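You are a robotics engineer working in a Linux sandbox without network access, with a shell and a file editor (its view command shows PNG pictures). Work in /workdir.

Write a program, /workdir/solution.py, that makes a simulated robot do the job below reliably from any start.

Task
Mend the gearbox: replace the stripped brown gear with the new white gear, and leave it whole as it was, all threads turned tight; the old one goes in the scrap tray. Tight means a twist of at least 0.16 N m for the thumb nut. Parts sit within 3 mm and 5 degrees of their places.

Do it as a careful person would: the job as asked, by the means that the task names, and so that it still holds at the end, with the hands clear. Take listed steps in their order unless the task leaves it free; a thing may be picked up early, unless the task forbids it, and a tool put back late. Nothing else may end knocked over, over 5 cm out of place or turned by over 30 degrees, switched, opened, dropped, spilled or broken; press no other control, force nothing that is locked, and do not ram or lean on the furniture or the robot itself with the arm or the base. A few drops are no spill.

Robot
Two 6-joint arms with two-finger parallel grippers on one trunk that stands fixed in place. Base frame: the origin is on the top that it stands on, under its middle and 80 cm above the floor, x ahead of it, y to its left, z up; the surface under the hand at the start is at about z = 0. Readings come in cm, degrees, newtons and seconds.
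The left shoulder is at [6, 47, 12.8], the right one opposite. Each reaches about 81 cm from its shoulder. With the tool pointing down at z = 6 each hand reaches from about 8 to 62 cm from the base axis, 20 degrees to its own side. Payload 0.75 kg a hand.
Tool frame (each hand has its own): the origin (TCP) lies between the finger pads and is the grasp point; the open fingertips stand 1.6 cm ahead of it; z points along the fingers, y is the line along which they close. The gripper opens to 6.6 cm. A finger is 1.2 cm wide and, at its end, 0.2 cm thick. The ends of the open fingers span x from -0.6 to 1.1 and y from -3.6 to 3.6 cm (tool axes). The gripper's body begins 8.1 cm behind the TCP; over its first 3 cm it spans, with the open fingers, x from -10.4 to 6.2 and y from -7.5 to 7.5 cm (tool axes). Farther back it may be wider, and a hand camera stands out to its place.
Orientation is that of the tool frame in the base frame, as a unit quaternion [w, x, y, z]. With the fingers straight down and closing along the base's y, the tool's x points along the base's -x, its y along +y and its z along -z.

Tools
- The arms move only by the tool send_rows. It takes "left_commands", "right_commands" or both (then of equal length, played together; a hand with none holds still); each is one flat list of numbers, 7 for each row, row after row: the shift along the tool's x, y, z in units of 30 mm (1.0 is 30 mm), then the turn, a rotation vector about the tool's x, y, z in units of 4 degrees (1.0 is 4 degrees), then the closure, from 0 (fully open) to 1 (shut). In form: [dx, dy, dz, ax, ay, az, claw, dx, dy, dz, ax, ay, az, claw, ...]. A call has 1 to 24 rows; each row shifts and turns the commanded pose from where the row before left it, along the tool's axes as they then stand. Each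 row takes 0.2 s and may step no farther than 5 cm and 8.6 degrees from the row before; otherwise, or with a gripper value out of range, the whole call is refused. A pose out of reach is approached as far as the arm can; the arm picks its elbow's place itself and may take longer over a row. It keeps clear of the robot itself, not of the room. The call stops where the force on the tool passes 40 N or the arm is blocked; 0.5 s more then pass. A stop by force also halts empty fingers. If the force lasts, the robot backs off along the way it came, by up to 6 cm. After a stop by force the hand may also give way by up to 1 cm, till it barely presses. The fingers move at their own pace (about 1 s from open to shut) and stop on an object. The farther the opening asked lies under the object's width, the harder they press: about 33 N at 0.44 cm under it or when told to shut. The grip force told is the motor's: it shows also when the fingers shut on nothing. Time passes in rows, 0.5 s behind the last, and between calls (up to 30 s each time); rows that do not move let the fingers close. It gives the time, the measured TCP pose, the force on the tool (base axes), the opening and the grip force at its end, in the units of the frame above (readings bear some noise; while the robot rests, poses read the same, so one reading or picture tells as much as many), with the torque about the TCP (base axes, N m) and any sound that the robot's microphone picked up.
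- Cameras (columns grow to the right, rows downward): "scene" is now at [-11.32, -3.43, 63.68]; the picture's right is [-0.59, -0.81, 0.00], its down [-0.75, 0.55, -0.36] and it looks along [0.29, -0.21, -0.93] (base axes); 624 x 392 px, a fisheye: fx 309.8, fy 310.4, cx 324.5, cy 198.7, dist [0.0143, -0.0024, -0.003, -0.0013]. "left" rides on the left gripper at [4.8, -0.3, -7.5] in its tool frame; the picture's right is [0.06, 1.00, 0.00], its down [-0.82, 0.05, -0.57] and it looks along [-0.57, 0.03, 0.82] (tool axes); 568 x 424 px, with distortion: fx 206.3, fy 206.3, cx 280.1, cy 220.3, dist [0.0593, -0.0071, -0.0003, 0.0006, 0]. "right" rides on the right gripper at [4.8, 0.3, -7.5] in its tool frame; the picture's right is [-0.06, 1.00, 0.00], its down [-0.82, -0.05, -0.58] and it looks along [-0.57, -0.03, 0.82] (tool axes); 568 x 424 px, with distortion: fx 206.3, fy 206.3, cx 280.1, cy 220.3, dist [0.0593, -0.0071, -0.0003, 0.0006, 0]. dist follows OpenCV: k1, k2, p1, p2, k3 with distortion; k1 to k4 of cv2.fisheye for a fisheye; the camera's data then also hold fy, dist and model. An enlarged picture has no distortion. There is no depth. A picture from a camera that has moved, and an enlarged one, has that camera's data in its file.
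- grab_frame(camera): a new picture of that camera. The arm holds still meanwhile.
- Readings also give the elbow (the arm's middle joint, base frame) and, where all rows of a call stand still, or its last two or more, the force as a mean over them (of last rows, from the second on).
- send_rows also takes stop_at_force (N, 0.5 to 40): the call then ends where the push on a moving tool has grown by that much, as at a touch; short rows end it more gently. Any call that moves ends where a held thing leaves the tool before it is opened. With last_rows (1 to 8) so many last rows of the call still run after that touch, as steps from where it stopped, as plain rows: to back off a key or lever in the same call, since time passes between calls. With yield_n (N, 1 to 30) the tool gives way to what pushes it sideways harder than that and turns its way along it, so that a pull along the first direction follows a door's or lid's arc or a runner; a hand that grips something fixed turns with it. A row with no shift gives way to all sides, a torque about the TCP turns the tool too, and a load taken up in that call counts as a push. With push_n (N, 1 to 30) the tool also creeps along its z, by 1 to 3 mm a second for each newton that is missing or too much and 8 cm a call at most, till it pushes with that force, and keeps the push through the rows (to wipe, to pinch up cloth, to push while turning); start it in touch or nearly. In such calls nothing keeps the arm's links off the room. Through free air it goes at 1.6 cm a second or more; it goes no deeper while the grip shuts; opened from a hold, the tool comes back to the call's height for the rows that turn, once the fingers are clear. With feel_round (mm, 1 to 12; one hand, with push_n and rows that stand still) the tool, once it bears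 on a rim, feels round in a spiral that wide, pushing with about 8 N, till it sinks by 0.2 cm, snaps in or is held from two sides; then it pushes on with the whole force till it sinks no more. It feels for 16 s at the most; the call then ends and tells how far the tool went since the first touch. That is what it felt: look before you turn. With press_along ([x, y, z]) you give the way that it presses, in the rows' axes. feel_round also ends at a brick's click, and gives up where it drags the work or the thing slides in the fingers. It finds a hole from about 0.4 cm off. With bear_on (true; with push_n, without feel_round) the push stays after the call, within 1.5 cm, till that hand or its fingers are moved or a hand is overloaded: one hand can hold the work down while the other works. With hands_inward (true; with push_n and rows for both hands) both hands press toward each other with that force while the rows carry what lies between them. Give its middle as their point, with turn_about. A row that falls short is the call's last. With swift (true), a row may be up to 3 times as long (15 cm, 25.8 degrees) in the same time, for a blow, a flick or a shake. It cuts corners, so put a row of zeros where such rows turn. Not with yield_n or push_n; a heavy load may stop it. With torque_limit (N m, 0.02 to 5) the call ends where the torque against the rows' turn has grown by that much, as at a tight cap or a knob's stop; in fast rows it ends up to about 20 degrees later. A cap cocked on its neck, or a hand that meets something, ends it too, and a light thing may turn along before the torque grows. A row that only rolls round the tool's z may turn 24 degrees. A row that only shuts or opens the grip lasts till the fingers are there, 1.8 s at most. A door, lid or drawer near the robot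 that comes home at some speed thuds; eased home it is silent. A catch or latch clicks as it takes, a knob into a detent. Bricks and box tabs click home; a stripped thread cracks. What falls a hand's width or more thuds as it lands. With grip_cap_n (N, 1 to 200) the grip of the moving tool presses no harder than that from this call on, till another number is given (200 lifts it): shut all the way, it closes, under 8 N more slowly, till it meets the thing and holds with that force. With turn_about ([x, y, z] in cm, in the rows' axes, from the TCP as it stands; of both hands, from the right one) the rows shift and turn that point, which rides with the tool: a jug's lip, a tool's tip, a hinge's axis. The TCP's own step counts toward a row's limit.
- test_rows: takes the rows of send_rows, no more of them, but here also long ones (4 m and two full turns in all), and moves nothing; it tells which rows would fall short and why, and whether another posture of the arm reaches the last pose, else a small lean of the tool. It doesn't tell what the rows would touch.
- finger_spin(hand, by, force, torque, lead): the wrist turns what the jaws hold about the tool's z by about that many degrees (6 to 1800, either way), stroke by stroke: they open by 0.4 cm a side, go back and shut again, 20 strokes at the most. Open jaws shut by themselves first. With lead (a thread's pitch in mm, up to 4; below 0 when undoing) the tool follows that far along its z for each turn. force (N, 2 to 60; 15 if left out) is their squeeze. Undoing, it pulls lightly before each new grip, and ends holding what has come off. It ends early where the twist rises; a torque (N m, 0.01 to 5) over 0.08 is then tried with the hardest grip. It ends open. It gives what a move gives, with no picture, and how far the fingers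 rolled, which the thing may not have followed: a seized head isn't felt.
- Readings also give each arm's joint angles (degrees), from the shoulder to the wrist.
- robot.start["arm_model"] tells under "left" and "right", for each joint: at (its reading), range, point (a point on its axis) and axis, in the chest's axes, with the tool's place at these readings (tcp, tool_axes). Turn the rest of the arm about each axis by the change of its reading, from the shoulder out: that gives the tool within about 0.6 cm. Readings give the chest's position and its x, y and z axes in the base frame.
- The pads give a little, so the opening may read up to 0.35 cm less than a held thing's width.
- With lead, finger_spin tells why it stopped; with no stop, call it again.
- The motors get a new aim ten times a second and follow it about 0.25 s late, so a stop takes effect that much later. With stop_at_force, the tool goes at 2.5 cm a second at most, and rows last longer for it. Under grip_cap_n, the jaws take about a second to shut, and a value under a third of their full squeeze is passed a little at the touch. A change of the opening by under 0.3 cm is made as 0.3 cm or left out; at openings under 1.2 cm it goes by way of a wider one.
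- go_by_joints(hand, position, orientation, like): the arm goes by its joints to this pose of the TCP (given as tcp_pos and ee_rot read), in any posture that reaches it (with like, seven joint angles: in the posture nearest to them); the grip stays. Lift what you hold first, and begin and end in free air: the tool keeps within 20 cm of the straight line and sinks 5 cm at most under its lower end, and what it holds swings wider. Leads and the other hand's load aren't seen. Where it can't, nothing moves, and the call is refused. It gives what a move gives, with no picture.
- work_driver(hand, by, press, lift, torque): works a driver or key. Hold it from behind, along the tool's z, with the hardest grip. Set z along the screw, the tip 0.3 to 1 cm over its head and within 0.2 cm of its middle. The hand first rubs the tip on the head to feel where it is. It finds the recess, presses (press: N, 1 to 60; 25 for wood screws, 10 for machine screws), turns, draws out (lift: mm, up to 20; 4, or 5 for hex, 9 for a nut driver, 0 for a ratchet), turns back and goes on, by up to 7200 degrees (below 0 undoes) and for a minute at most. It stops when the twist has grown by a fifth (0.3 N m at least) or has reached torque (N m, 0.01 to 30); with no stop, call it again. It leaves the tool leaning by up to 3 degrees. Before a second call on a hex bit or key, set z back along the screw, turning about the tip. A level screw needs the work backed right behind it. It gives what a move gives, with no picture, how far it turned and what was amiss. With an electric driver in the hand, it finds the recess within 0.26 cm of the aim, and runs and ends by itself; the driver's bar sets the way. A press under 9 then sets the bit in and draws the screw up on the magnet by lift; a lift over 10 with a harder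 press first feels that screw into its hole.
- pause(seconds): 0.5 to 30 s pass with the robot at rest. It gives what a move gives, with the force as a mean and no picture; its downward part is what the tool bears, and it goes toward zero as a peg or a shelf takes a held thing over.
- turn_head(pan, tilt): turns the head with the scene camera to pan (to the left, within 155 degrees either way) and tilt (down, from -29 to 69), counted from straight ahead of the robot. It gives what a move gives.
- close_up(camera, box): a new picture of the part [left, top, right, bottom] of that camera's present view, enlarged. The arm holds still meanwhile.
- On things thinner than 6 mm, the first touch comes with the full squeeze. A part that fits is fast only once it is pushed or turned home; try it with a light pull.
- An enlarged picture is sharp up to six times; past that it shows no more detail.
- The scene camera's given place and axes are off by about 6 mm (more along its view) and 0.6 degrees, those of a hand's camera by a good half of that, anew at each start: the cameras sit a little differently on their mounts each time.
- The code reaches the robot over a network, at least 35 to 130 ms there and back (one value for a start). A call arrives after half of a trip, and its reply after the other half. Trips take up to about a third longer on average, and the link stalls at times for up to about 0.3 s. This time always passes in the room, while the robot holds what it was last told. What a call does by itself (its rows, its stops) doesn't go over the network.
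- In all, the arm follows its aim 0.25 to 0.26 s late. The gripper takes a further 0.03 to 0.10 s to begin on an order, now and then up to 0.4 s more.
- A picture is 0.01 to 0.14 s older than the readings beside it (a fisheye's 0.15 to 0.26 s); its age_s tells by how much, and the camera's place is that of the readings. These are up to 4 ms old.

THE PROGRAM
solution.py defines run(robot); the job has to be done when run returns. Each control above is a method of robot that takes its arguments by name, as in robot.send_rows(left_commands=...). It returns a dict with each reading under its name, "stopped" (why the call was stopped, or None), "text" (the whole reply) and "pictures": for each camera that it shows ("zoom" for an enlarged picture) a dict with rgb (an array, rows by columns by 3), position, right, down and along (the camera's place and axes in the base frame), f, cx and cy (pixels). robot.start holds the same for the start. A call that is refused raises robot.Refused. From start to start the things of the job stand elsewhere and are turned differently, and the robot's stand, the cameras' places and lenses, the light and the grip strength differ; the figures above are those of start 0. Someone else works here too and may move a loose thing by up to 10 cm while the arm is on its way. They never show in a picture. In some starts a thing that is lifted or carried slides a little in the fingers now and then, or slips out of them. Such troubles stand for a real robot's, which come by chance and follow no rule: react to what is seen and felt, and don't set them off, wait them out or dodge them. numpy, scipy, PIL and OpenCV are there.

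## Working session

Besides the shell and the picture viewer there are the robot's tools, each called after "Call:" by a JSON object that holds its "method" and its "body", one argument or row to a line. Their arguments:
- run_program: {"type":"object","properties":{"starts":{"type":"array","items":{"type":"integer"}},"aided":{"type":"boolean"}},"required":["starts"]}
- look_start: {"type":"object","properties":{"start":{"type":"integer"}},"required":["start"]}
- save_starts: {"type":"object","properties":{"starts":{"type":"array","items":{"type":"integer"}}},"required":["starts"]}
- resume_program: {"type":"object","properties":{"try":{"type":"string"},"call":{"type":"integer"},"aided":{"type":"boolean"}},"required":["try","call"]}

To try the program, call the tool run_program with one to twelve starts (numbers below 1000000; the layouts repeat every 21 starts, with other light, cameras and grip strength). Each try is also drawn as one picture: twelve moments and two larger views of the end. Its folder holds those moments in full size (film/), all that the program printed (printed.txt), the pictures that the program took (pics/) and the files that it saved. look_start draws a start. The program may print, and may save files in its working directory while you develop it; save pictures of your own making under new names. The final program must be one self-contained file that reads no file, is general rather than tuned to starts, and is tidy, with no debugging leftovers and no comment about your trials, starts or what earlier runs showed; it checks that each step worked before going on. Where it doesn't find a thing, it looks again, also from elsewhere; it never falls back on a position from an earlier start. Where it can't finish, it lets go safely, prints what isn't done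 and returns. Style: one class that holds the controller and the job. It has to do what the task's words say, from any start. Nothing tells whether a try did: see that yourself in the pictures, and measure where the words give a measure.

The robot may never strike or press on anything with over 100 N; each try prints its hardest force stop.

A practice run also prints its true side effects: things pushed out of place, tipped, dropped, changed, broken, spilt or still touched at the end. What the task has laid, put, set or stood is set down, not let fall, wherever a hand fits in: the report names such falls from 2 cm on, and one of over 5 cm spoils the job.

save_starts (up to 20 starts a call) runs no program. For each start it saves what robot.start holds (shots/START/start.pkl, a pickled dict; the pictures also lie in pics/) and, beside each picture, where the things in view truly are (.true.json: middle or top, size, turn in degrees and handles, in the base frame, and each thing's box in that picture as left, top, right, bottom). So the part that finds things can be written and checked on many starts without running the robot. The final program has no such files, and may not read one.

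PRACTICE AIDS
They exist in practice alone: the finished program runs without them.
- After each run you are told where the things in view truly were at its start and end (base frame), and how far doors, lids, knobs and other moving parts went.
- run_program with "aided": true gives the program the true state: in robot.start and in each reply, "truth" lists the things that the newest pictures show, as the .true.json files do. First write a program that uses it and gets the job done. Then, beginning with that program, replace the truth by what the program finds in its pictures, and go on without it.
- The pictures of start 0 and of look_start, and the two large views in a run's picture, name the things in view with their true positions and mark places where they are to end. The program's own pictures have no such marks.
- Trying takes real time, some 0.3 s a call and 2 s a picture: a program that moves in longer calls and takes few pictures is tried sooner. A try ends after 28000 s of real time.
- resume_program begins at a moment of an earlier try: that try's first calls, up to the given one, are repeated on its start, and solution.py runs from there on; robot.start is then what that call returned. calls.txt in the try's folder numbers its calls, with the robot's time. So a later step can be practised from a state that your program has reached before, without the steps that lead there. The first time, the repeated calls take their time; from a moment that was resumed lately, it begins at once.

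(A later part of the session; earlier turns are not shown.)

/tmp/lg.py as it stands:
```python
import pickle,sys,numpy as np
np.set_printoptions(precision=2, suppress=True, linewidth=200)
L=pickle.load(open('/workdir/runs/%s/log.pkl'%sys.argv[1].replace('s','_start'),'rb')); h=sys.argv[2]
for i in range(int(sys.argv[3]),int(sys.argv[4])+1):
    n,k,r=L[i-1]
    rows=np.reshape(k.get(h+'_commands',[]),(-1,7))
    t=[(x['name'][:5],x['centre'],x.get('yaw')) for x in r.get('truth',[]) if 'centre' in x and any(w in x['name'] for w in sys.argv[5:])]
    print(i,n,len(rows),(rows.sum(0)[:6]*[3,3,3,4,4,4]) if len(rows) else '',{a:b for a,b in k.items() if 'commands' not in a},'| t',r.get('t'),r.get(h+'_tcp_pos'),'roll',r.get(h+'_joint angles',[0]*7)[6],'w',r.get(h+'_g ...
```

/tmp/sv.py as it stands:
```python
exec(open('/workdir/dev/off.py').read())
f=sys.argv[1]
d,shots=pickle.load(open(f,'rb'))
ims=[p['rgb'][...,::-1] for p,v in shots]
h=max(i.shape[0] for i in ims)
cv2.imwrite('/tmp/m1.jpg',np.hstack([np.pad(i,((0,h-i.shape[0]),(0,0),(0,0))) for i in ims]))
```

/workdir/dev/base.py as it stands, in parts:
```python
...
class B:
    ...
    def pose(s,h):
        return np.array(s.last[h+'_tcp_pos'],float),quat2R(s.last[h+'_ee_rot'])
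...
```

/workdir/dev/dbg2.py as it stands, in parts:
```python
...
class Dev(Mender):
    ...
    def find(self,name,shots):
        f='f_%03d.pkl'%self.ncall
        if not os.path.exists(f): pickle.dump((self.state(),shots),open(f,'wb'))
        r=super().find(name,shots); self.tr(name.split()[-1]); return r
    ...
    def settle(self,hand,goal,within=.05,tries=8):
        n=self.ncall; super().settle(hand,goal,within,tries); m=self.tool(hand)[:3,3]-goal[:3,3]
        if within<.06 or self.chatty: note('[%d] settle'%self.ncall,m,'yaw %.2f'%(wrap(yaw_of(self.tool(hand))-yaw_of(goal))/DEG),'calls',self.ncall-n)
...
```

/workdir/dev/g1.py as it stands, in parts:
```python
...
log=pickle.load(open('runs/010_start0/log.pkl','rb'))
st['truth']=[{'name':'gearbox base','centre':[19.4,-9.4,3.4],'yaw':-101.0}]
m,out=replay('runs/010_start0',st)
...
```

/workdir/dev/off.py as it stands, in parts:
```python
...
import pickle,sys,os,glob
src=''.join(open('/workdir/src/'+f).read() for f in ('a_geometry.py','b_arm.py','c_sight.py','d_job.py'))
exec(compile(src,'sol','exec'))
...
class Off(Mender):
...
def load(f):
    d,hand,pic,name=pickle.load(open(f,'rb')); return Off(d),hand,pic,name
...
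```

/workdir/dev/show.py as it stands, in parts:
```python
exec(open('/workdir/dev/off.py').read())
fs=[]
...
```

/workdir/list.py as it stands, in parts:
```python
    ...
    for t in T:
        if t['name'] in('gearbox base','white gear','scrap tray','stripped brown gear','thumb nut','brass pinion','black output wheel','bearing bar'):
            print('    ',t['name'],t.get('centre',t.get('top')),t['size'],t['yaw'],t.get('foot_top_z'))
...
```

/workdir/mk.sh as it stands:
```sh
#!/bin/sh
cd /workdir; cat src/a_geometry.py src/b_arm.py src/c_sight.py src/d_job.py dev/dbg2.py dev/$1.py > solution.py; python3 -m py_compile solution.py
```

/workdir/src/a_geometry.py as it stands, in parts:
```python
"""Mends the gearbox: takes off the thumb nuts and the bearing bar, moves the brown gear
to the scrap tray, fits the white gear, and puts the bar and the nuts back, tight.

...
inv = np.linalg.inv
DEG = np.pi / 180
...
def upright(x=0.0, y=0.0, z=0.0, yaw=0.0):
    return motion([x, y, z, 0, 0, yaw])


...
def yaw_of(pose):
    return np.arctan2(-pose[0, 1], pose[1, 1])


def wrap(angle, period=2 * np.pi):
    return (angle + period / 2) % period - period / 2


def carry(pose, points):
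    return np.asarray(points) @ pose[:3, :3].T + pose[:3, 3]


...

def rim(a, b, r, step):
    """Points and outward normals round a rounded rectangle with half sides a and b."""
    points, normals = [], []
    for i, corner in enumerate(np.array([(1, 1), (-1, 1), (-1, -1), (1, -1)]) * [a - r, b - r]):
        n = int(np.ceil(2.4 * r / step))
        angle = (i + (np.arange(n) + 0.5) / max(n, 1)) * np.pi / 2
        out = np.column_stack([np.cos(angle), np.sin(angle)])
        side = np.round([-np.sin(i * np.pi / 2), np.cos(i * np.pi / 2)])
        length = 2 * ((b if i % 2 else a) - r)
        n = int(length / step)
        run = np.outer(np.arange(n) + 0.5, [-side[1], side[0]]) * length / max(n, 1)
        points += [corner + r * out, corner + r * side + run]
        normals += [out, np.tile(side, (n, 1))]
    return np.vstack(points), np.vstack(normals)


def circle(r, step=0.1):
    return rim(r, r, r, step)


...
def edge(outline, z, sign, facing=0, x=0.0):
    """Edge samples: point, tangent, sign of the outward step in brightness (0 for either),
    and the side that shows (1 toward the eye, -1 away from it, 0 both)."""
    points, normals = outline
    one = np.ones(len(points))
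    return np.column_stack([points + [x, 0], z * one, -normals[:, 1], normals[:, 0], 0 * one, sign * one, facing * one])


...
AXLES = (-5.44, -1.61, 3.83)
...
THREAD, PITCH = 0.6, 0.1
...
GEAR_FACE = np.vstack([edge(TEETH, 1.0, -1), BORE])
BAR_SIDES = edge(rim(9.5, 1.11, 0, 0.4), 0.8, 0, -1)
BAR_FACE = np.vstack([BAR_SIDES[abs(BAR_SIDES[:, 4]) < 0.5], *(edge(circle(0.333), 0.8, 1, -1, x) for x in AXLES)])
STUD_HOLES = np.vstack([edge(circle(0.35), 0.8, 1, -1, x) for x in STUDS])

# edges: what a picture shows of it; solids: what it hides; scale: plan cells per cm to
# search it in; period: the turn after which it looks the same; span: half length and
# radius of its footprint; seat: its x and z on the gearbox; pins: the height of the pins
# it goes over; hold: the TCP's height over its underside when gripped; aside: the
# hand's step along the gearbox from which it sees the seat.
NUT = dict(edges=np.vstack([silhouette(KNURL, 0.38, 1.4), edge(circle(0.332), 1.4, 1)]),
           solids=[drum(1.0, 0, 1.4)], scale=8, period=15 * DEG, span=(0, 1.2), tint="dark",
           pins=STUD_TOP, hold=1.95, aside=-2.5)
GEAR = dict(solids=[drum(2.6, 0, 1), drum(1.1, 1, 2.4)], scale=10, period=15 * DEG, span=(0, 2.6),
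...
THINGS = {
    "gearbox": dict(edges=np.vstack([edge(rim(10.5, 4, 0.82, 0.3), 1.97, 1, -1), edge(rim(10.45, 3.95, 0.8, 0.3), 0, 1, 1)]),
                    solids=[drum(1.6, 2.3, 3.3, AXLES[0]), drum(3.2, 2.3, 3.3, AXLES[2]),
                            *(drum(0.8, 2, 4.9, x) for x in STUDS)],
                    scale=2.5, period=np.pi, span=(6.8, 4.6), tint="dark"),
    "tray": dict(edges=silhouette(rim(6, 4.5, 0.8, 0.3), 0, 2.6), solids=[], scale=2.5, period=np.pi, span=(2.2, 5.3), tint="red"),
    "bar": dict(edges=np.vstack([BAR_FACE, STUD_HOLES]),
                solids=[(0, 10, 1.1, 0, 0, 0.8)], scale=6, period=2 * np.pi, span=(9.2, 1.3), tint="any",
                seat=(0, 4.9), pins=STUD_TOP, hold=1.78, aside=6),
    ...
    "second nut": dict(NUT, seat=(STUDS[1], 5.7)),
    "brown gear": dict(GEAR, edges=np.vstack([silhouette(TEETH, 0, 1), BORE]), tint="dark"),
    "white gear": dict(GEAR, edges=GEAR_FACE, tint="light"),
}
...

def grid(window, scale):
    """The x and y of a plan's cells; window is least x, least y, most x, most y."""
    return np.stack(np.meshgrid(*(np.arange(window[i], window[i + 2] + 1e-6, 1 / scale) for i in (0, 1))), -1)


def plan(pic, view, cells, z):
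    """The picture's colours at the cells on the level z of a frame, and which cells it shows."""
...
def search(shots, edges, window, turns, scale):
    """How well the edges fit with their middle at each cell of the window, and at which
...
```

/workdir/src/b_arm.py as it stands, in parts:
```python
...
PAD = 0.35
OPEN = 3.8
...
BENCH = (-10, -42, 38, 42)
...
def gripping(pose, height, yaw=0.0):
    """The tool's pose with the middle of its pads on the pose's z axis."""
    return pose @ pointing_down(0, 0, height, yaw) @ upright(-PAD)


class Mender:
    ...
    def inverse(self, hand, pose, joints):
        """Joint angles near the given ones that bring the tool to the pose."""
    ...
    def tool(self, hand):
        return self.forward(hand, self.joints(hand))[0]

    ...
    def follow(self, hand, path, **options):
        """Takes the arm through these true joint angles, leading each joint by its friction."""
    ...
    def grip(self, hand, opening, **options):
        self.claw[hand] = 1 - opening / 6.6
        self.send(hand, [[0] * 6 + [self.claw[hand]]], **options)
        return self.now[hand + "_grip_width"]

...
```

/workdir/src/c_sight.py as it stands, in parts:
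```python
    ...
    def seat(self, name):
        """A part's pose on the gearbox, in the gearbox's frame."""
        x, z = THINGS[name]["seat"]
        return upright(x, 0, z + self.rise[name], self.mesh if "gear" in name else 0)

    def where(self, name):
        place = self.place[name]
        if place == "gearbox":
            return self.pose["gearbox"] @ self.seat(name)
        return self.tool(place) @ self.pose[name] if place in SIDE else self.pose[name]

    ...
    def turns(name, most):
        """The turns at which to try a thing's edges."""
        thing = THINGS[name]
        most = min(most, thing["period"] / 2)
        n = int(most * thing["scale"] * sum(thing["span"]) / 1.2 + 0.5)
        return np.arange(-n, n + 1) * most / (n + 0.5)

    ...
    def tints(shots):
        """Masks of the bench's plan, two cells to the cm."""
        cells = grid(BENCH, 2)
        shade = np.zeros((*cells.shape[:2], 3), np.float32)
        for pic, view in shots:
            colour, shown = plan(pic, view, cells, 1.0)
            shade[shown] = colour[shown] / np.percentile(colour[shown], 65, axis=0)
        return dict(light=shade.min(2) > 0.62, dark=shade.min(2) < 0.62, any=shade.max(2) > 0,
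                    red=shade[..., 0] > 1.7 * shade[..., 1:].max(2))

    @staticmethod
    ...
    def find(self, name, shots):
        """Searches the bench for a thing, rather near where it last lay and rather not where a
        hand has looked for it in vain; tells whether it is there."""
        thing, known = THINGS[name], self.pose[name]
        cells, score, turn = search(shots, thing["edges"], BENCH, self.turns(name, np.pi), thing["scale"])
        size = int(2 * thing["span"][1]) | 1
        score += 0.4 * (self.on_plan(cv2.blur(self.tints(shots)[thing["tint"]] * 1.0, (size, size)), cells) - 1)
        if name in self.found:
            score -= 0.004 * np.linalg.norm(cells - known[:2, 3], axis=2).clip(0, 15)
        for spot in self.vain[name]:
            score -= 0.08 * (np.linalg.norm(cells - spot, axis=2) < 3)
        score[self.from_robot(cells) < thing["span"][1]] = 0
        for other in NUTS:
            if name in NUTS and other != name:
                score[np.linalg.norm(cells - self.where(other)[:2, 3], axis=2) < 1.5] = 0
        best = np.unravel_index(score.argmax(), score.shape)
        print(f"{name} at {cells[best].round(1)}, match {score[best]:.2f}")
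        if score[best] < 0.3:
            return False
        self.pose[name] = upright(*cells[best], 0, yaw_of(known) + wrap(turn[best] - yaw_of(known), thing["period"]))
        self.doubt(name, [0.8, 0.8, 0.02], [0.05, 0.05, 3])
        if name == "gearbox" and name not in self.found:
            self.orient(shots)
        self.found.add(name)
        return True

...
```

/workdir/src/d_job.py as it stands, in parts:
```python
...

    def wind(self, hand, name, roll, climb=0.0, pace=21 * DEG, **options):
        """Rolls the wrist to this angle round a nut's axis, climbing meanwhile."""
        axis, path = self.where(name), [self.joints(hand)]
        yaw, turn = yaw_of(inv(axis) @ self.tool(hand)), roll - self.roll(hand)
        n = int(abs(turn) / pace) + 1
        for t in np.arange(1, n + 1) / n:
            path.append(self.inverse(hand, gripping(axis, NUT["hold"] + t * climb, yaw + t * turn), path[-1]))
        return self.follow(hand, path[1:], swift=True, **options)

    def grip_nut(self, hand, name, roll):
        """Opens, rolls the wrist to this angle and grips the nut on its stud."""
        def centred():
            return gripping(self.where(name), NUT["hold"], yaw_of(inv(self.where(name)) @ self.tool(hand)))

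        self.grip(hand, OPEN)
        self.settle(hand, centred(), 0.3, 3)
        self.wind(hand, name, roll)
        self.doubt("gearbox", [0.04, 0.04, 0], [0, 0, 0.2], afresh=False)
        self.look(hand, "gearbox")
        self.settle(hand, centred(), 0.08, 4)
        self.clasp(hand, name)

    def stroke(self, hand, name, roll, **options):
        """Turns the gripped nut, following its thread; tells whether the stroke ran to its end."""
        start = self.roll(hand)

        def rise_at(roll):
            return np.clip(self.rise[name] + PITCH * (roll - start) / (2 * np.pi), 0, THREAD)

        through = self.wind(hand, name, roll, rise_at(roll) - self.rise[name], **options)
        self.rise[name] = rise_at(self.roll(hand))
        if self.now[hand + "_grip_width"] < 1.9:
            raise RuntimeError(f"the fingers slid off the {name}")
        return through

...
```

View /tmp/m1.jpg

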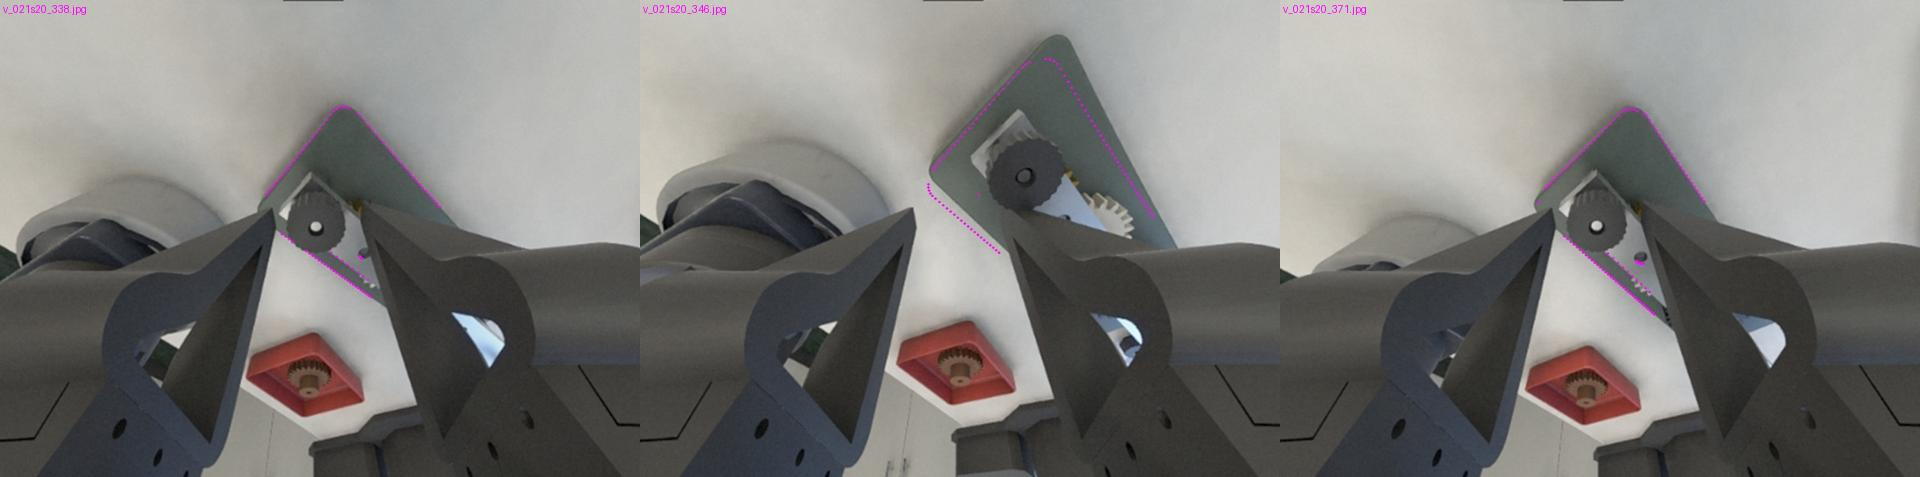

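```bash
cd /workdir; python3 /tmp/lg.py 021s15 right 139 144 thumb | cut -c1-330; python3 /tmp/lg.py 021s30 right 144 150 bearing| cut -c1-300;  python3 /tmp/lg.py 020s12 left 236 239 bearing| cut -c1-300; grep -c "" runs/021_start15/calls.txt; grep -h -E "surprise ([3-9]|2\.[5-9])" runs/021*/dev.txt | grep -v -E "gearbox|fingers" | cut -c1-120
```

```text
139 send_rows 6 [ 0.21 -0.28 -1.72  0.29  0.48  0.38] {'stop_at_force': 7} | t 223.2 [15.44, -19.33, 9.52] roll -163.2 w 2.28 F [1.0, 0.1, -2.2] T 0.06  [('thumb', [26.7, -18.2, 0.7], -177.0), ('thumb', [15.3, -18.2, 8.2], 18.0)]
140 send_rows 1 [-0.08 -0.04 -1.24 -0.02  0.   -0.32] {} | t 224.1 [15.39, -19.33, 10.73] roll -163.2 w 2.28 F [0.3, 0.7, -2.3] T 0.05  [('thumb', [26.7, -18.2, 0.7], -177.0), ('thumb', [15.3, -18.2, 9.5], 18.0)]
141 send_rows 24 [ -1.24   5.01   0.75  -0.58   0.16 151.17] {} | t 229.6 [11.81, -25.18, 10.81] roll -8.6 w 2.22 F [1.7, 3.0, 0.8] T 0.07  [('thumb', [26.7, -18.2, 0.7], -177.0), ('thumb', [11.6, -24.5, 9.3], -143.0)]
142 send_rows 1 [ 0.27  0.1   0.02 -0.01  0.03  6.3 ] {} | t 230.4 [11.68, -25.4, 10.89] roll -2.1 w 2.22 F [-0.1, 3.3, 0.1] T 0.06  [('thumb', [26.7, -18.2, 0.7], -177.0), ('thumb', [11.4, -24.7, 9.4], -149.0)]
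143 send_rows 4 [-0.24 -0.66  6.1   0.19  0.79  1.52] {} | t 232.0 [12.07, -25.61, 5.03] roll -2.0 w 0.0 F [-1.0, 0.7, 1.5] T -0.06 stopped in row 4 (right hand): [('thumb', [26.7, -18.2, 0.7], -177.0), ('thumb', [11.6, -24.9, 0.7], -150.0)]
144 send_rows 0  {} | t 233.2 [12.09, -25.62, 5.02] roll -2.0 w 0.0 F [-0.1, 0.1, 0.8] T 0.03  [('thumb', [26.7, -18.2, 0.7], -177.0), ('thumb', [11.6, -24.9, 0.7], -150.0)]
144 send_rows 1 [0. 0. 0. 0. 0. 0.] {} | t 236.0 [14.34, -23.53, 6.59] roll -23.6 w 2.1 F [1.5, -1.1, 2.4] T 0.01  [('beari', [14.6, -23.6, 5.3], -83.0)]
145 send_rows 12 [-0.56 -0.15 -3.52  0.6  -1.53 -0.24] {'stop_at_force': 7} | t 239.2 [14.29, -23.53, 9.39] roll -23.4 w 2.1 F [0.4, 0.1, -3.0] T 0.03  [('beari', [14.6, -23.6, 8.0], -83.0)]
146 send_rows 1 [-0.01  0.04 -1.18 -0.05 -0.02 -0.11] {} | t 240.1 [14.28, -23.51, 10.51] roll -23.8 w 2.1 F [-0.2, -0.1, -3.0] T -0.06  [('beari', [14.6, -23.6, 9.2], -83.0)]
147 send_rows 5 [-5.69 -9.33  0.08 -0.19  0.52  7.29] {} | t 241.7 [23.42, -17.86, 10.81] roll -27.7 w 2.1 F [-1.5, -2.8, -1.3] T -0.04  [('beari', [23.6, -18.0, 9.5], -90.0)]
148 send_rows 5 [ 0.27  0.09  6.4  -0.18  0.71  0.04] {} | t 243.3 [23.54, -17.59, 4.86] roll -28.2 w 2.1 F [1.3, 1.5, 0.5] T 0.03  [('beari', [23.7, -17.7, 3.5], -90.0)]
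149 send_rows 6 [ 0.25 -0.12  2.36  0.48  0.12  0.57] {'stop_at_force': 7} | t 244.6 [23.61, -17.75, 3.41] roll -27.4 w 0.0 F [0.8, 0.5, 2.9] T 0.0 stopped in row 5 (right hand): [('beari', [23.7, -17.8, 0.4], -90.0)]
150 send_rows 0  {} | t 245.8 [23.63, -17.76, 3.37] roll -27.3 w 0.0 F [-0.5, -0.3, -0.2] T 0.02  [('beari', [23.7, -17.8, 0.4], -90.0)]
236 send_rows 5 [ 0.04  0.21  1.59 -0.03 -0.04 -0.39] {'stop_at_force': 7} | t 353.1 [7.84, 20.21, 1.65] roll -1.5 w 3.78 F [0.3, -0.1, 2.0] T 0.05  [('beari', [8.3, 21.1, 0.4], -90.0)]
237 send_rows 1 [0. 0. 0. 0. 0. 0.] {} | t 354.2 [7.84, 20.23, 1.6] roll -1.5 w 2.11 F [-0.3, -1.9, 6.2] T -0.08  [('beari', [8.3, 21.1, 0.4], -90.0)]
238 send_rows 6 [-0.74  0.09 -9.51 -0.2  -1.28  0.13] {} | t 356.1 [7.8, 20.34, 10.33] roll -1.7 w 0.0 F [-0.8, 0.3, -2.4] T 0.04 stopped in row 6 (left hand):  [('beari', [7.3, 21.2, 0.4], -90.0)]
239 send_rows 1 [0. 0. 0. 0. 0. 0.] {} | t 357.4 [7.8, 20.32, 10.33] roll -1.7 w 3.81 F [0.2, -0.6, 0.0] T -0.02  [('beari', [7.3, 21.2, 0.4], -90.0)]
443
[146] second nut n  79 share 0.93 surprise 2.5 [-0.08 -0.02  0.04 -0.13  0.08  7.71]
[179] tray       n  87 share 0.89 surprise 2.7 [-1.54 -0.93 -0.16 -0.01 -0.05 -3.35]
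[271] first nut  n  60 share 1.00 surprise 3.5 [ 0.03  0.01 -0.31 -0.02 -0.15  1.62]
[194] brown gear n  93 share 0.58 surprise 2.6 [-0.2   0.    0.5  -0.39 -0.74 -0.08]
[204] tray       n  96 share 0.85 surprise 3.0 [-1.91 -0.09 -0.45 -0.26  0.29 -4.27]
[211] brown gear n 140 share 0.77 surprise 2.5 [-0.44  0.64  0.19  0.03  0.45 -0.79]
```

```bash
cd /workdir; cat > /tmp/t7.py <<'EOF'
exec(open('/workdir/dev/off.py').read())
import builtins,re
out=builtins.print
print=lambda *a,**k: P.append(a[0])
base=THINGS['gearbox']['edges']
bar=edge(rim(9.5,1.11,0,0.3),5.7,-1); bar=bar[abs(bar[:,4])<.5]
for f in sorted(glob.glob('/workdir/runs/02[01]*/f_*.pkl')+glob.glob('/workdir/runs/018*/f_*.pkl')):
    d,shots=pickle.load(open(f,'rb'))
    T=[t for t in d['now']['truth'] if t['name']=='gearbox base']
    if not T: continue
    T=T[0]; line_=f[14:-4].ljust(20)+d['place']['bar'].ljust(8)
    eye=inv(shots[0][1])[:3,3]
    for k in range(2):
        d,shots=pickle.load(open(f,'rb')); s=Off(d); s.vain={n:[] for n in THINGS}; s.found=set(); P=[]
        THINGS['gearbox']['edges']=np.vstack([base,bar]) if k and s.place['bar']=='gearbox' else base
        s.find('gearbox',shots); p=s.pose['gearbox']
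        line_+=' | %s %5.1f %5.1f %5.1f'%(P[0][-4:],*(p[:2,3]-T['centre'][:2]),wrap(yaw_of(p)-T['yaw']*DEG)/DEG)
    out(line_)
EOF
python3 /tmp/t7.py
```

```text
018_start0/f_007    gearbox  | 0.52  -2.2   0.2   0.2 | 0.56   0.2  -0.2   0.2
018_start0/f_183    table    | 0.62   0.2  -0.2   0.2 | 0.62   0.2  -0.2   0.2
018_start12/f_007   gearbox  | 0.59   0.2   0.4  -0.4 | 0.52  -0.6   0.8   2.0
018_start12/f_210   table    | 0.66  -0.6   0.4  -0.4 | 0.66  -0.6   0.4  -0.4
018_start12/f_258   table    | 0.57  -0.6   0.4  -0.4 | 0.57  -0.6   0.4  -0.4
018_start12/f_485   gearbox  | 0.57   0.2   0.4  -0.4 | 0.52  -0.6   0.4   2.0
018_start12/f_506   gearbox  | 0.56   0.2   0.4  -0.4 | 0.52  -0.6   0.4   2.0
018_start12/f_527   gearbox  | 0.57   0.2   0.4  -0.4 | 0.52  -0.6   0.4   2.0
018_start12/f_548   gearbox  | 0.57   0.2   0.4  -0.4 | 0.52  -0.6   0.4   2.0
018_start12/f_570   gearbox  | 0.49  -0.4  -0.2   0.6 | 0.49  -0.8  -1.0  -1.8
018_start2/f_007    gearbox  | 0.55   1.0   0.5   1.0 | 0.49   0.6  -0.3   1.0
018_start2/f_225    table    | 0.69   0.6   0.1   3.4 | 0.69   0.6   0.1   3.4
018_start2/f_235    table    | 0.65   0.2   0.5   1.0 | 0.65   0.2   0.5   1.0
018_start2/f_245    table    | 0.48   4.6   3.7 118.6 | 0.48   4.6   3.7 118.6
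018_start2/f_270    table    | 0.69   0.6   0.1   3.4 | 0.69   0.6   0.1   3.4
018_start3/f_006    gearbox  | 0.50  -0.2  -1.0  -1.0 | 0.50  -1.4  -0.6  -1.0
018_start3/f_220    table    | 0.67  -1.0  -0.9   1.4 | 0.67  -1.0  -0.9   1.4
018_start3/f_307    left     | 0.47  -1.0  -0.9   1.4 | 0.47  -1.0  -0.9   1.4
018_start3/f_336    left     | 0.47  -1.0  -0.9   1.4 | 0.47  -1.0  -0.9   1.4
018_start3/f_366    left     | 0.48  -1.0  -0.9   1.4 | 0.48  -1.0  -0.9   1.4
018_start4/f_008    gearbox  | 0.58  -0.5  -0.0   1.6 | 0.58  -0.5  -0.0   1.6
018_start4/f_190    table    | 0.65  -0.9  -0.0   1.6 | 0.65  -0.9  -0.0   1.6
018_start7/f_006    gearbox  | 0.65   1.8   1.0  -0.2 | 0.63   1.4   1.0  -2.6
018_start7/f_209    table    | 0.70   1.0   1.0  -0.2 | 0.70   1.0   1.0  -0.2
018_start7/f_230    table    | 0.70   1.0   1.0  -0.2 | 0.70   1.0   1.0  -0.2
018_start7/f_251    table    | 0.70   1.0   1.0  -0.2 | 0.70   1.0   1.0  -0.2
018_start7/f_272    table    | 0.70   1.0   1.0  -0.2 | 0.70   1.0   1.0  -0.2
020_start10/f_006   gearbox  | 0.56   0.3   0.1   0.2 | 0.52  -0.1   0.5   2.6
020_start10/f_206   table    | 0.69  -0.5   0.1   0.2 | 0.69  -0.5   0.1   0.2
020_start11/f_008   gearbox  | 0.49  -2.5  -0.7  -0.6 | 0.50  -0.5  -0.7  -0.6
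020_start12/f_007   gearbox  | 0.59   0.2   0.4  -0.4 | 0.52  -0.6   0.8   2.0
020_start12/f_246   table    | 0.57  -0.6   0.4  -0.4 | 0.57  -0.6   0.4  -0.4
020_start5/f_008    gearbox  | 0.58  -2.9  -0.5   1.0 | 0.53  -0.5  -0.1   1.0
020_start6/f_007    gearbox  | 0.51  -2.3  -0.8   0.6 | 0.51   0.5  -0.8   0.6
020_start6/f_027    gearbox  | 0.50  -2.3  -0.8   0.6 | 0.51   0.5  -0.8   0.6
020_start6/f_041    gearbox  | 0.50  -2.3  -0.8   0.6 | 0.51   0.5  -0.8   0.6
020_start6/f_055    gearbox  | 0.50  -2.3  -0.8   0.6 | 0.51   0.5  -0.8   0.6
020_start6/f_069    gearbox  | 0.50  -2.3  -0.8   0.6 | 0.51   0.5  -0.8   0.6
020_start7/f_006    gearbox  | 0.65   1.8   1.0  -0.2 | 0.63   1.4   1.0  -2.6
021_start14/f_007   gearbox  | 0.53  -0.7   0.1  -0.2 | 0.52  -0.3   0.5  -0.2
021_start14/f_384   gearbox  | 0.51  -0.7   0.1  -0.2 | 0.52  -0.7   0.1  -0.2
021_start15/f_008   gearbox  | 0.52  -1.2   1.3  -2.2 | 0.52   1.2   0.5   0.2
021_start15/f_152   gearbox  | 0.55  -1.2   1.3   0.2 | 0.51   1.2   0.5   0.2
021_start16/f_007   gearbox  | 0.64   0.8  -0.2  -0.4 | 0.56  -0.0   0.2  -0.4
021_start17/f_007   gearbox  | 0.57   0.3  -0.9  -1.6 | 0.55  -0.5   0.3  -1.6
021_start19/f_007   gearbox  | 0.58   0.9  -0.9   0.6 | 0.57   0.9  -0.9   0.6
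021_start20/f_008   gearbox  | 0.49   0.9   0.2   0.0 | 0.48   0.9   0.2   0.0
021_start20/f_361   gearbox  | 0.45  -1.8  -0.2  -4.0 | 0.43   0.6  -0.2   0.8
021_start22/f_008   gearbox  | 0.48  -2.8   0.4  -0.4 | 0.50  -0.4  -0.4  -0.4
021_start22/f_266   gearbox  | 0.47  -2.4   0.4  -2.8 | 0.43  -0.4  -0.8  -0.4
021_start29/f_008   gearbox  | 0.63  -0.9   0.2   1.2 | 0.60  -1.3   0.6   1.2
021_start30/f_007   gearbox  | 0.68   0.2  -0.0   1.4 | 0.65   0.2  -0.0   1.4
021_start30/f_158   table    | 0.71  -0.2  -0.0   1.4 | 0.71  -0.2  -0.0   1.4
021_start6/f_007    gearbox  | 0.51  -2.3  -0.8   0.6 | 0.51   0.5  -0.8   0.6
021_start6/f_259    table    | 0.54   0.5  -1.2   0.6 | 0.54   0.5  -1.2   0.6
```

```bash
cd /workdir; python3 /tmp/sv.py runs/018_start2/f_245.pkl; grep -n -B3 -A3 "^gearbox at" runs/018_start2/dev.txt | sed -n 20,40p | cut -c1-140
```

```text
124-tray at [ 12.  -19.6], match 0.52
125-bar at [20.3 19.7], match 0.83
```

View /tmp/m1.jpg

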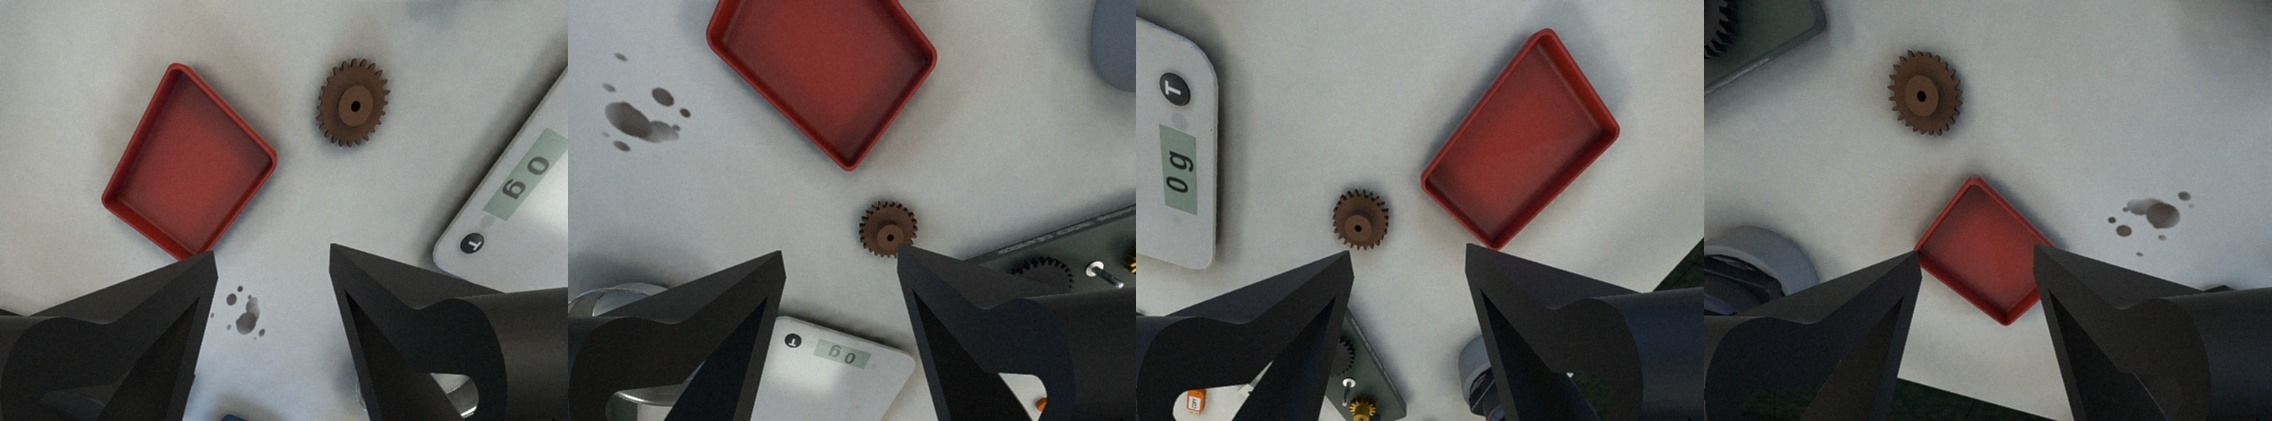

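```bash
cd /workdir; python3 - <<'EOF'
def edit(p,*pairs):
    s=open(p).read()
    for a,b in pairs:
        assert s.count(a)==1,(p,s.count(a),a)
        s=s.replace(a,b)
    open(p,'w').write(s)
edit('src/c_sight.py',
 ('''        cells, score, turn = search(shots, thing["edges"], BENCH, self.turns(name, np.pi), thing["scale"])
''','''        edges = np.vstack([thing["edges"], *[BAR_ON_TOP] * (name == "gearbox" == self.place["bar"])])
        cells, score, turn = search(shots, edges, BENCH, self.turns(name, np.pi), thing["scale"])
'''))
edit('src/a_geometry.py',
 ('STUD_HOLES =','BAR_ON_TOP = edge(rim(9.5, 1.11, 0, 0.3), 5.7, -1)\nSTUD_HOLES ='))
EOF
grep -E "^(brown gear|Trouble)" runs/018_start2/dev.txt
cat > /tmp/t8.py <<'EOF'
exec(open('/workdir/dev/off.py').read())
import builtins,re,collections
out=builtins.print
print=lambda *a,**k: P.append(a[0])
key={'gearbox':'gearbox base','tray':'scrap tray','bar':'bearing bar','first nut':'thumb nut','white gear':'white gear','brown gear':'stripped brown gear'}
R=collections.defaultdict(list); seen=set()
for f in sorted(glob.glob('/workdir/runs/02[01]*/f_*.pkl')+glob.glob('/workdir/runs/018*/f_*.pkl')):
    d,shots=pickle.load(open(f,'rb'))
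    k=(f.split('start')[1].split('/')[0],tuple(d['place'].values()))
    if len(shots)!=2 or k in seen: continue
    seen.add(k)
    for n in key:
        d,shots=pickle.load(open(f,'rb')); s=Off(d); s.vain={m:[] for m in THINGS}; s.found=set(); P=[]
        T=[np.array(t.get('centre',t.get('top'))) for t in d['now']['truth'] if t['name']==key[n]]
        if n=='first nut': s.place['second nut']='table'; s.pose['second nut']=upright(99,99)
        on=[t for t in T if t[2]<1.5 or n=='gearbox']
        if on:
            s.find(n,shots); sc=float(P[-1][-4:]); p=s.pose[n]; err=min(np.linalg.norm(p[:2,3]-t[:2]) for t in on) if sc>=.3 else -1
            R[n,'true'].append((sc,round(err,1),f[14:-4]))
        s.vain[n]=[t[:2] for t in on for _ in range(9)]
        if n in('bar','gearbox','tray'): s.vain[n]+=[t[:2]+o for t in on for o in grid((-8,-8,8,8),.25).reshape(-1,2) for _ in range(9)]
        s.find(n,shots); R[n,'false'].append((float(P[-1].split()[-1]),P[-1].split(' at ')[1].split(',')[0],f[14:-4]))
for (n,k),v in R.items():
    v.sort(reverse=k=='false'); out(n,k,len(v),v[:5])
    if k=='true': out('    worst err',sorted(v,key=lambda x:-x[1])[:3])
EOF
python3 /tmp/t8.py 2>&1 | sed 's/np.float64//g'
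```

```text
Trouble: the brown gear isn't seen where it should be.
brown gear at [ 20.8 -10.6], match 0.30
brown gear at [19.8  3.5], match 0.15
brown gear at [ 21.3 -10.8], match 0.47
gearbox true 36 [(0.4, (0.6), '021_start20/f_361'), (0.41, (0.9), '021_start22/f_266'), (0.46, (0.7), '018_start2/f_007'), (0.46, (0.9), '021_start20/f_008'), (0.47, (0.6), '021_start22/f_008')]
    worst err [(0.6, (1.7), '018_start7/f_006'), (0.47, (1.5), '018_start3/f_006'), (0.59, (1.4), '021_start29/f_008')]
gearbox false 36 [(0.38, '[ -0.4 -12.4]', '018_start3/f_307'), (0.38, '[ -0.4 -12.4]', '018_start3/f_220'), (0.3, '[ 16.8 -16.8]', '018_start12/f_258'), (0.3, '[ 16.8 -16.8]', '018_start12/f_210'), (0.3, '[ 14.4 -16.4]', '018_start2/f_225')]
tray true 36 [(0.34, (1.1), '021_start22/f_266'), (0.45, (0.4), '020_start10/f_206'), (0.48, (0.6), '018_start4/f_190'), (0.49, (1.1), '021_start22/f_008'), (0.51, (1.0), '021_start20/f_361')]
    worst err [(0.53, (2.2), '021_start6/f_259'), (0.66, (2.0), '020_start6/f_007'), (0.64, (1.9), '018_start7/f_006')]
tray false 36 [(0.19, '[13.2 -7.6]', '021_start14/f_384'), (0.17, '[21.6 16.8]', '018_start12/f_258'), (0.17, '[13.2 -7.6]', '021_start14/f_007'), (0.16, '[21.6 16.8]', '018_start12/f_210'), (0.16, '[12.4  7.2]', '018_start7/f_209')]
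bar false 36 [(0.6, '[ 22.7 -17. ]', '018_start4/f_008'), (0.56, '[23.  23.3]', '018_start12/f_485'), (0.55, '[12.8 11.5]', '018_start7/f_006'), (0.54, '[17.2 -8.7]', '021_start20/f_361'), (0.54, '[ 24.5 -10.3]', '021_start15/f_152')]
first nut false 36 [(0.49, '[ 21.  -15.4]', '018_start12/f_007'), (0.48, '[ 13.6 -20.5]', '021_start30/f_007'), (0.46, '[ 13.6 -25.6]', '018_start2/f_007'), (0.45, '[14.1 -6.1]', '021_start20/f_008'), (0.45, '[ 18.6 -26.6]', '021_start22/f_008')]
white gear true 28 [(0.5, (0.1), '021_start16/f_007'), (0.64, (0.4), '021_start30/f_007'), (0.64, (0.4), '021_start30/f_158'), (0.66, (1.1), '018_start3/f_006'), (0.66, (1.1), '018_start3/f_220')]
    worst err [(0.77, (1.6), '018_start7/f_006'), (0.78, (1.6), '018_start7/f_209'), (0.77, (1.5), '021_start19/f_007')]
white gear false 36 [(0.73, '[18.2  5.9]', '018_start3/f_307'), (0.7, '[23.7 24.2]', '018_start12/f_258'), (0.63, '[20.9 10. ]', '021_start6/f_259'), (0.38, '[ 14.3 -31. ]', '021_start22/f_266'), (0.33, '[19.9 -4.9]', '021_start14/f_384')]
brown gear false 36 [(0.32, '[ 14.2 -31. ]', '021_start22/f_266'), (0.31, '[ 15.3 -22.9]', '021_start30/f_158'), (0.31, '[ 11.7 -18.4]', '021_start6/f_259'), (0.29, '[ 13.9 -13.5]', '018_start12/f_485'), (0.29, '[ 13.9 -13.5]', '018_start12/f_258')]
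bar true 11 [(0.77, (0.2), '018_start4/f_190'), (0.79, (0.2), '021_start30/f_158'), (0.8, (1.5), '018_start3/f_220'), (0.81, (1.9), '018_start7/f_209'), (0.83, (0.6), '018_start2/f_225')]
    worst err [(0.81, (1.9), '018_start7/f_209'), (0.8, (1.5), '018_start3/f_220'), (0.86, (0.8), '021_start6/f_259')]
first nut true 17 [(0.62, (0.8), '021_start20/f_361'), (0.63, (1.0), '021_start15/f_152'), (0.63, (1.3), '018_start3/f_220'), (0.64, (0.8), '021_start14/f_384'), (0.64, (1.3), '018_start3/f_307')]
    worst err [(0.72, (1.7), '018_start7/f_209'), (0.63, (1.3), '018_start3/f_220'), (0.64, (1.3), '018_start3/f_307')]
brown gear true 2 [(0.33, (0.7), '018_start2/f_225'), (0.33, (1.5), '018_start7/f_209')]
    worst err [(0.33, (1.5), '018_start7/f_209'), (0.33, (0.7), '018_start2/f_225')]
```

```bash
cd /workdir; cat > dev/ed.py <<'EOF'
def edit(p,*pairs):
    p='/workdir/src/'+p; s=open(p).read()
    for a,b in pairs:
        assert s.count(a)==1,(p,s.count(a),a)
        s=s.replace(a,b)
    open(p,'w').write(s)
EOF
python3 - <<'EOF'
exec(open('/workdir/dev/ed.py').read())
edit('a_geometry.py',
 ('''BAR_SIDES = edge(rim(9.5, 1.11, 0, 0.4), 0.8, 0, -1)
BAR_FACE = np.vstack([BAR_SIDES[abs(BAR_SIDES[:, 4]) < 0.5], *(edge(circle(0.333), 0.8, 1, -1, x) for x in AXLES)])
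BAR_ON_TOP = edge(rim(9.5, 1.11, 0, 0.3), 5.7, -1)
''','''BAR_SIDES = grid((-9.2, -1, 9.2, 1), 2.5)[[0, -1]].reshape(-1, 2) * [1, 1.11], np.repeat([[0, -1], [0, 1]], 47, 0)
BAR_FACE = np.vstack([edge(BAR_SIDES, 0.8, 0, -1), *(edge(circle(0.333), 0.8, 1, -1, x) for x in AXLES)])
'''),
 ('''def grid(window, scale):
    """The x and y of a plan's cells; window is least x, least y, most x, most y."""
    return np.stack(np.meshgrid(*(np.arange(window[i], window[i + 2] + 1e-6, 1 / scale) for i in (0, 1))), -1)


''',''),
 ('''def rim(a, b''','''def grid(window, scale):
    """The x and y of a plan's cells; window is least x, least y, most x, most y."""
    return np.stack(np.meshgrid(*(np.arange(window[i], window[i + 2] + 1e-6, 1 / scale) for i in (0, 1))), -1)


def rim(a, b'''),
 ('tint="dark",\n           pins','tint="dark", match=0.52,\n           pins'),
 ('span=(6.8, 4.6), tint="dark"','span=(6.8, 4.6), tint="dark", match=0.28'),
 ('solids=[], scale=2.5, period=np.pi, span=(2.2, 5.3), tint="red"','solids=[],\n                 scale=2.5, period=np.pi, span=(2.2, 5.3), tint="red", match=0.24'),
 ('tint="any",','tint="any", match=0.6,'),
 ('BORE]), tint="dark")','BORE]), tint="brown", match=0.2)'),
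 ('tint="light")','tint="light", match=0.38)'),
 ('''# edges: what a picture shows of it; solids: what it hides; scale: plan cells per cm to
# search it in; period: the turn after which it looks the same; span: half length and
# radius of its footprint; seat: its x and z on the gearbox; pins: the height of the pins
# it goes over; hold: the TCP's height over its underside when gripped; aside: the
# hand's step along the gearbox from which it sees the seat.
''','''# edges: what a picture shows of it; solids: what it hides; scale: plan cells per cm to
# search it in; match: the least score that counts as found; period: the turn after which
# it looks the same; span: half length and radius of its footprint; seat: its x and z on
# the gearbox; pins: the height of the pins it goes over; hold: the TCP's height over its
# underside when gripped; aside: the hand's step from which it sees the gearbox's end.
'''))
edit('c_sight.py',
 ('*[BAR_ON_TOP] *','*[edge(BAR_SIDES, 5.7, -1)] *'),
 ('score[best] < 0.3:','score[best] < thing["match"]:'),
 ('[0.8, 0.8, 0.02]','[1.1, 1.1, 0.02]'),
 ('''        return dict(light=shade.min(2) > 0.62, dark=shade.min(2) < 0.62, any=shade.max(2) > 0,
                    red=shade[..., 0] > 1.7 * shade[..., 1:].max(2))
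''','''        redness = shade[..., 0] / (shade[..., 1:].max(2) + 1e-3)
        return dict(light=shade.min(2) > 0.62, dark=shade.min(2) < 0.62, any=shade.max(2) > 0,
                    red=redness > 1.7, brown=(redness > 1.15) & (redness < 2))
'''))
edit('d_job.py',
 ('''    def wind(self, hand, name, roll, climb=0.0, pace=21 * DEG, **options):
        """Rolls the wrist to this angle round a nut's axis, climbing meanwhile."""
''','''    def wind(self, hand, name, roll, lifts, pace=21 * DEG, **options):
        """Rolls the wrist to this angle round a nut's axis, going from one lift to the other."""
'''),
 ('''        for t in np.arange(1, n + 1) / n:
            path.append(self.inverse(hand, gripping(axis, NUT["hold"] + t * climb, yaw + t * turn), path[-1]))
        return self.follow(hand, path[1:], swift=True, **options)
''','''        for t in np.arange(1, n + 1) / n:
            height = NUT["hold"] + np.interp(t, (0, 1), lifts)
            path.append(self.inverse(hand, gripping(axis, height, yaw + t * turn), path[-1]))
        through = self.follow(hand, path[1:], swift=True, **options)
        if np.linalg.norm(carry(inv(axis) @ self.tool(hand), [PAD, 0, 0])[:2]) > 1.2:
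            raise RuntimeError(f"the hand was pushed off the {name}")
        return through
'''),
 ('''        """Opens, rolls the wrist to this angle and grips the nut on its stud."""
        def centred():
            return gripping(self.where(name), NUT["hold"], yaw_of(inv(self.where(name)) @ self.tool(hand)))

        self.grip(hand, OPEN)
        self.settle(hand, centred(), 0.3, 3)
        self.wind(hand, name, roll)
''','''        """Opens, rolls the wrist to this angle well over the bar, and grips the nut on its stud."""
        def centred(lift=0.0):
            return gripping(self.where(name), NUT["hold"] + lift, yaw_of(inv(self.where(name)) @ self.tool(hand)))

        lift = THREAD + 0.3 - self.rise[name]
        self.grip(hand, OPEN)
        self.settle(hand, centred(lift), 0.3, 3)
        self.wind(hand, name, roll, (lift, lift))
'''),
 ('rise_at(roll) - self.rise[name], **options)','(0, rise_at(roll) - self.rise[name]), **options)'))
EOF
python3 - <<'EOF'
exec(open('/workdir/dev/off.py').read())
print(BAR_FACE[:3],BAR_FACE[45:50],len(BAR_FACE))
EOF
sed -i 's/if sc>=.3 else/if sc>=THINGS[n]["match"] else/' /tmp/t8.py; python3 /tmp/t8.py 2>&1 | sed 's/np.float64//g' | grep -A1 -E "^(brown|gearbox)"
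```

```text
[[-9.2  -1.11  0.8   1.    0.    0.    0.   -1.  ]
 [-8.8  -1.11  0.8   1.    0.    0.    0.   -1.  ]
 [-8.4  -1.11  0.8   1.    0.    0.    0.   -1.  ]] [[ 8.8  -1.11  0.8   1.    0.    0.    0.   -1.  ]
 [ 9.2  -1.11  0.8   1.    0.    0.    0.   -1.  ]
 [-9.2   1.11  0.8  -1.    0.    0.    0.   -1.  ]
 [-8.8   1.11  0.8  -1.    0.    0.    0.   -1.  ]
 [-8.4   1.11  0.8  -1.    0.    0.    0.   -1.  ]] 190
Still running in the background as job /tmp/bash_jobs.1000/d6789193fc79 (pid 4578).
```

```bash
cat /tmp/bash_jobs.1000/d6789193fc79/stdout | tail -9; cd /workdir; ./mk.sh e14
```

```text
    worst err [(0.63, (1.7), '018_start7/f_006'), (0.5, (1.5), '018_start3/f_006'), (0.7, (1.4), '018_start7/f_209')]
gearbox false 36 [(0.38, '[ -0.4 -12.4]', '018_start3/f_307'), (0.38, '[ -0.4 -12.4]', '018_start3/f_220'), (0.33, '[  0.4 -12. ]', '021_start16/f_007'), (0.31, '[ -0.8 -12.4]', '018_start3/f_006'), (0.3, '[ 16.8 -16.8]', '018_start12/f_258')]
tray true 36 [(0.34, (1.1), '021_start22/f_266'), (0.44, (0.4), '020_start10/f_206'), (0.48, (0.6), '018_start4/f_190'), (0.49, (1.1), '021_start22/f_008'), (0.51, (1.0), '021_start20/f_361')]
--
brown gear false 36 [(0.32, '[ 14.2 -31. ]', '021_start22/f_266'), (0.31, '[ 15.3 -22.9]', '021_start30/f_158'), (0.31, '[ 11.7 -18.4]', '021_start6/f_259'), (0.29, '[ 13.9 -13.5]', '018_start12/f_485'), (0.29, '[ 13.9 -13.5]', '018_start12/f_258')]
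bar true 11 [(0.77, (0.2), '018_start4/f_190'), (0.79, (0.2), '021_start30/f_158'), (0.8, (1.5), '018_start3/f_220'), (0.81, (1.9), '018_start7/f_209'), (0.83, (0.6), '018_start2/f_225')]
--
brown gear true 2 [(0.33, (0.7), '018_start2/f_225'), (0.33, (1.5), '018_start7/f_209')]
    worst err [(0.33, (1.5), '018_start7/f_209'), (0.33, (0.7), '018_start2/f_225')]
```

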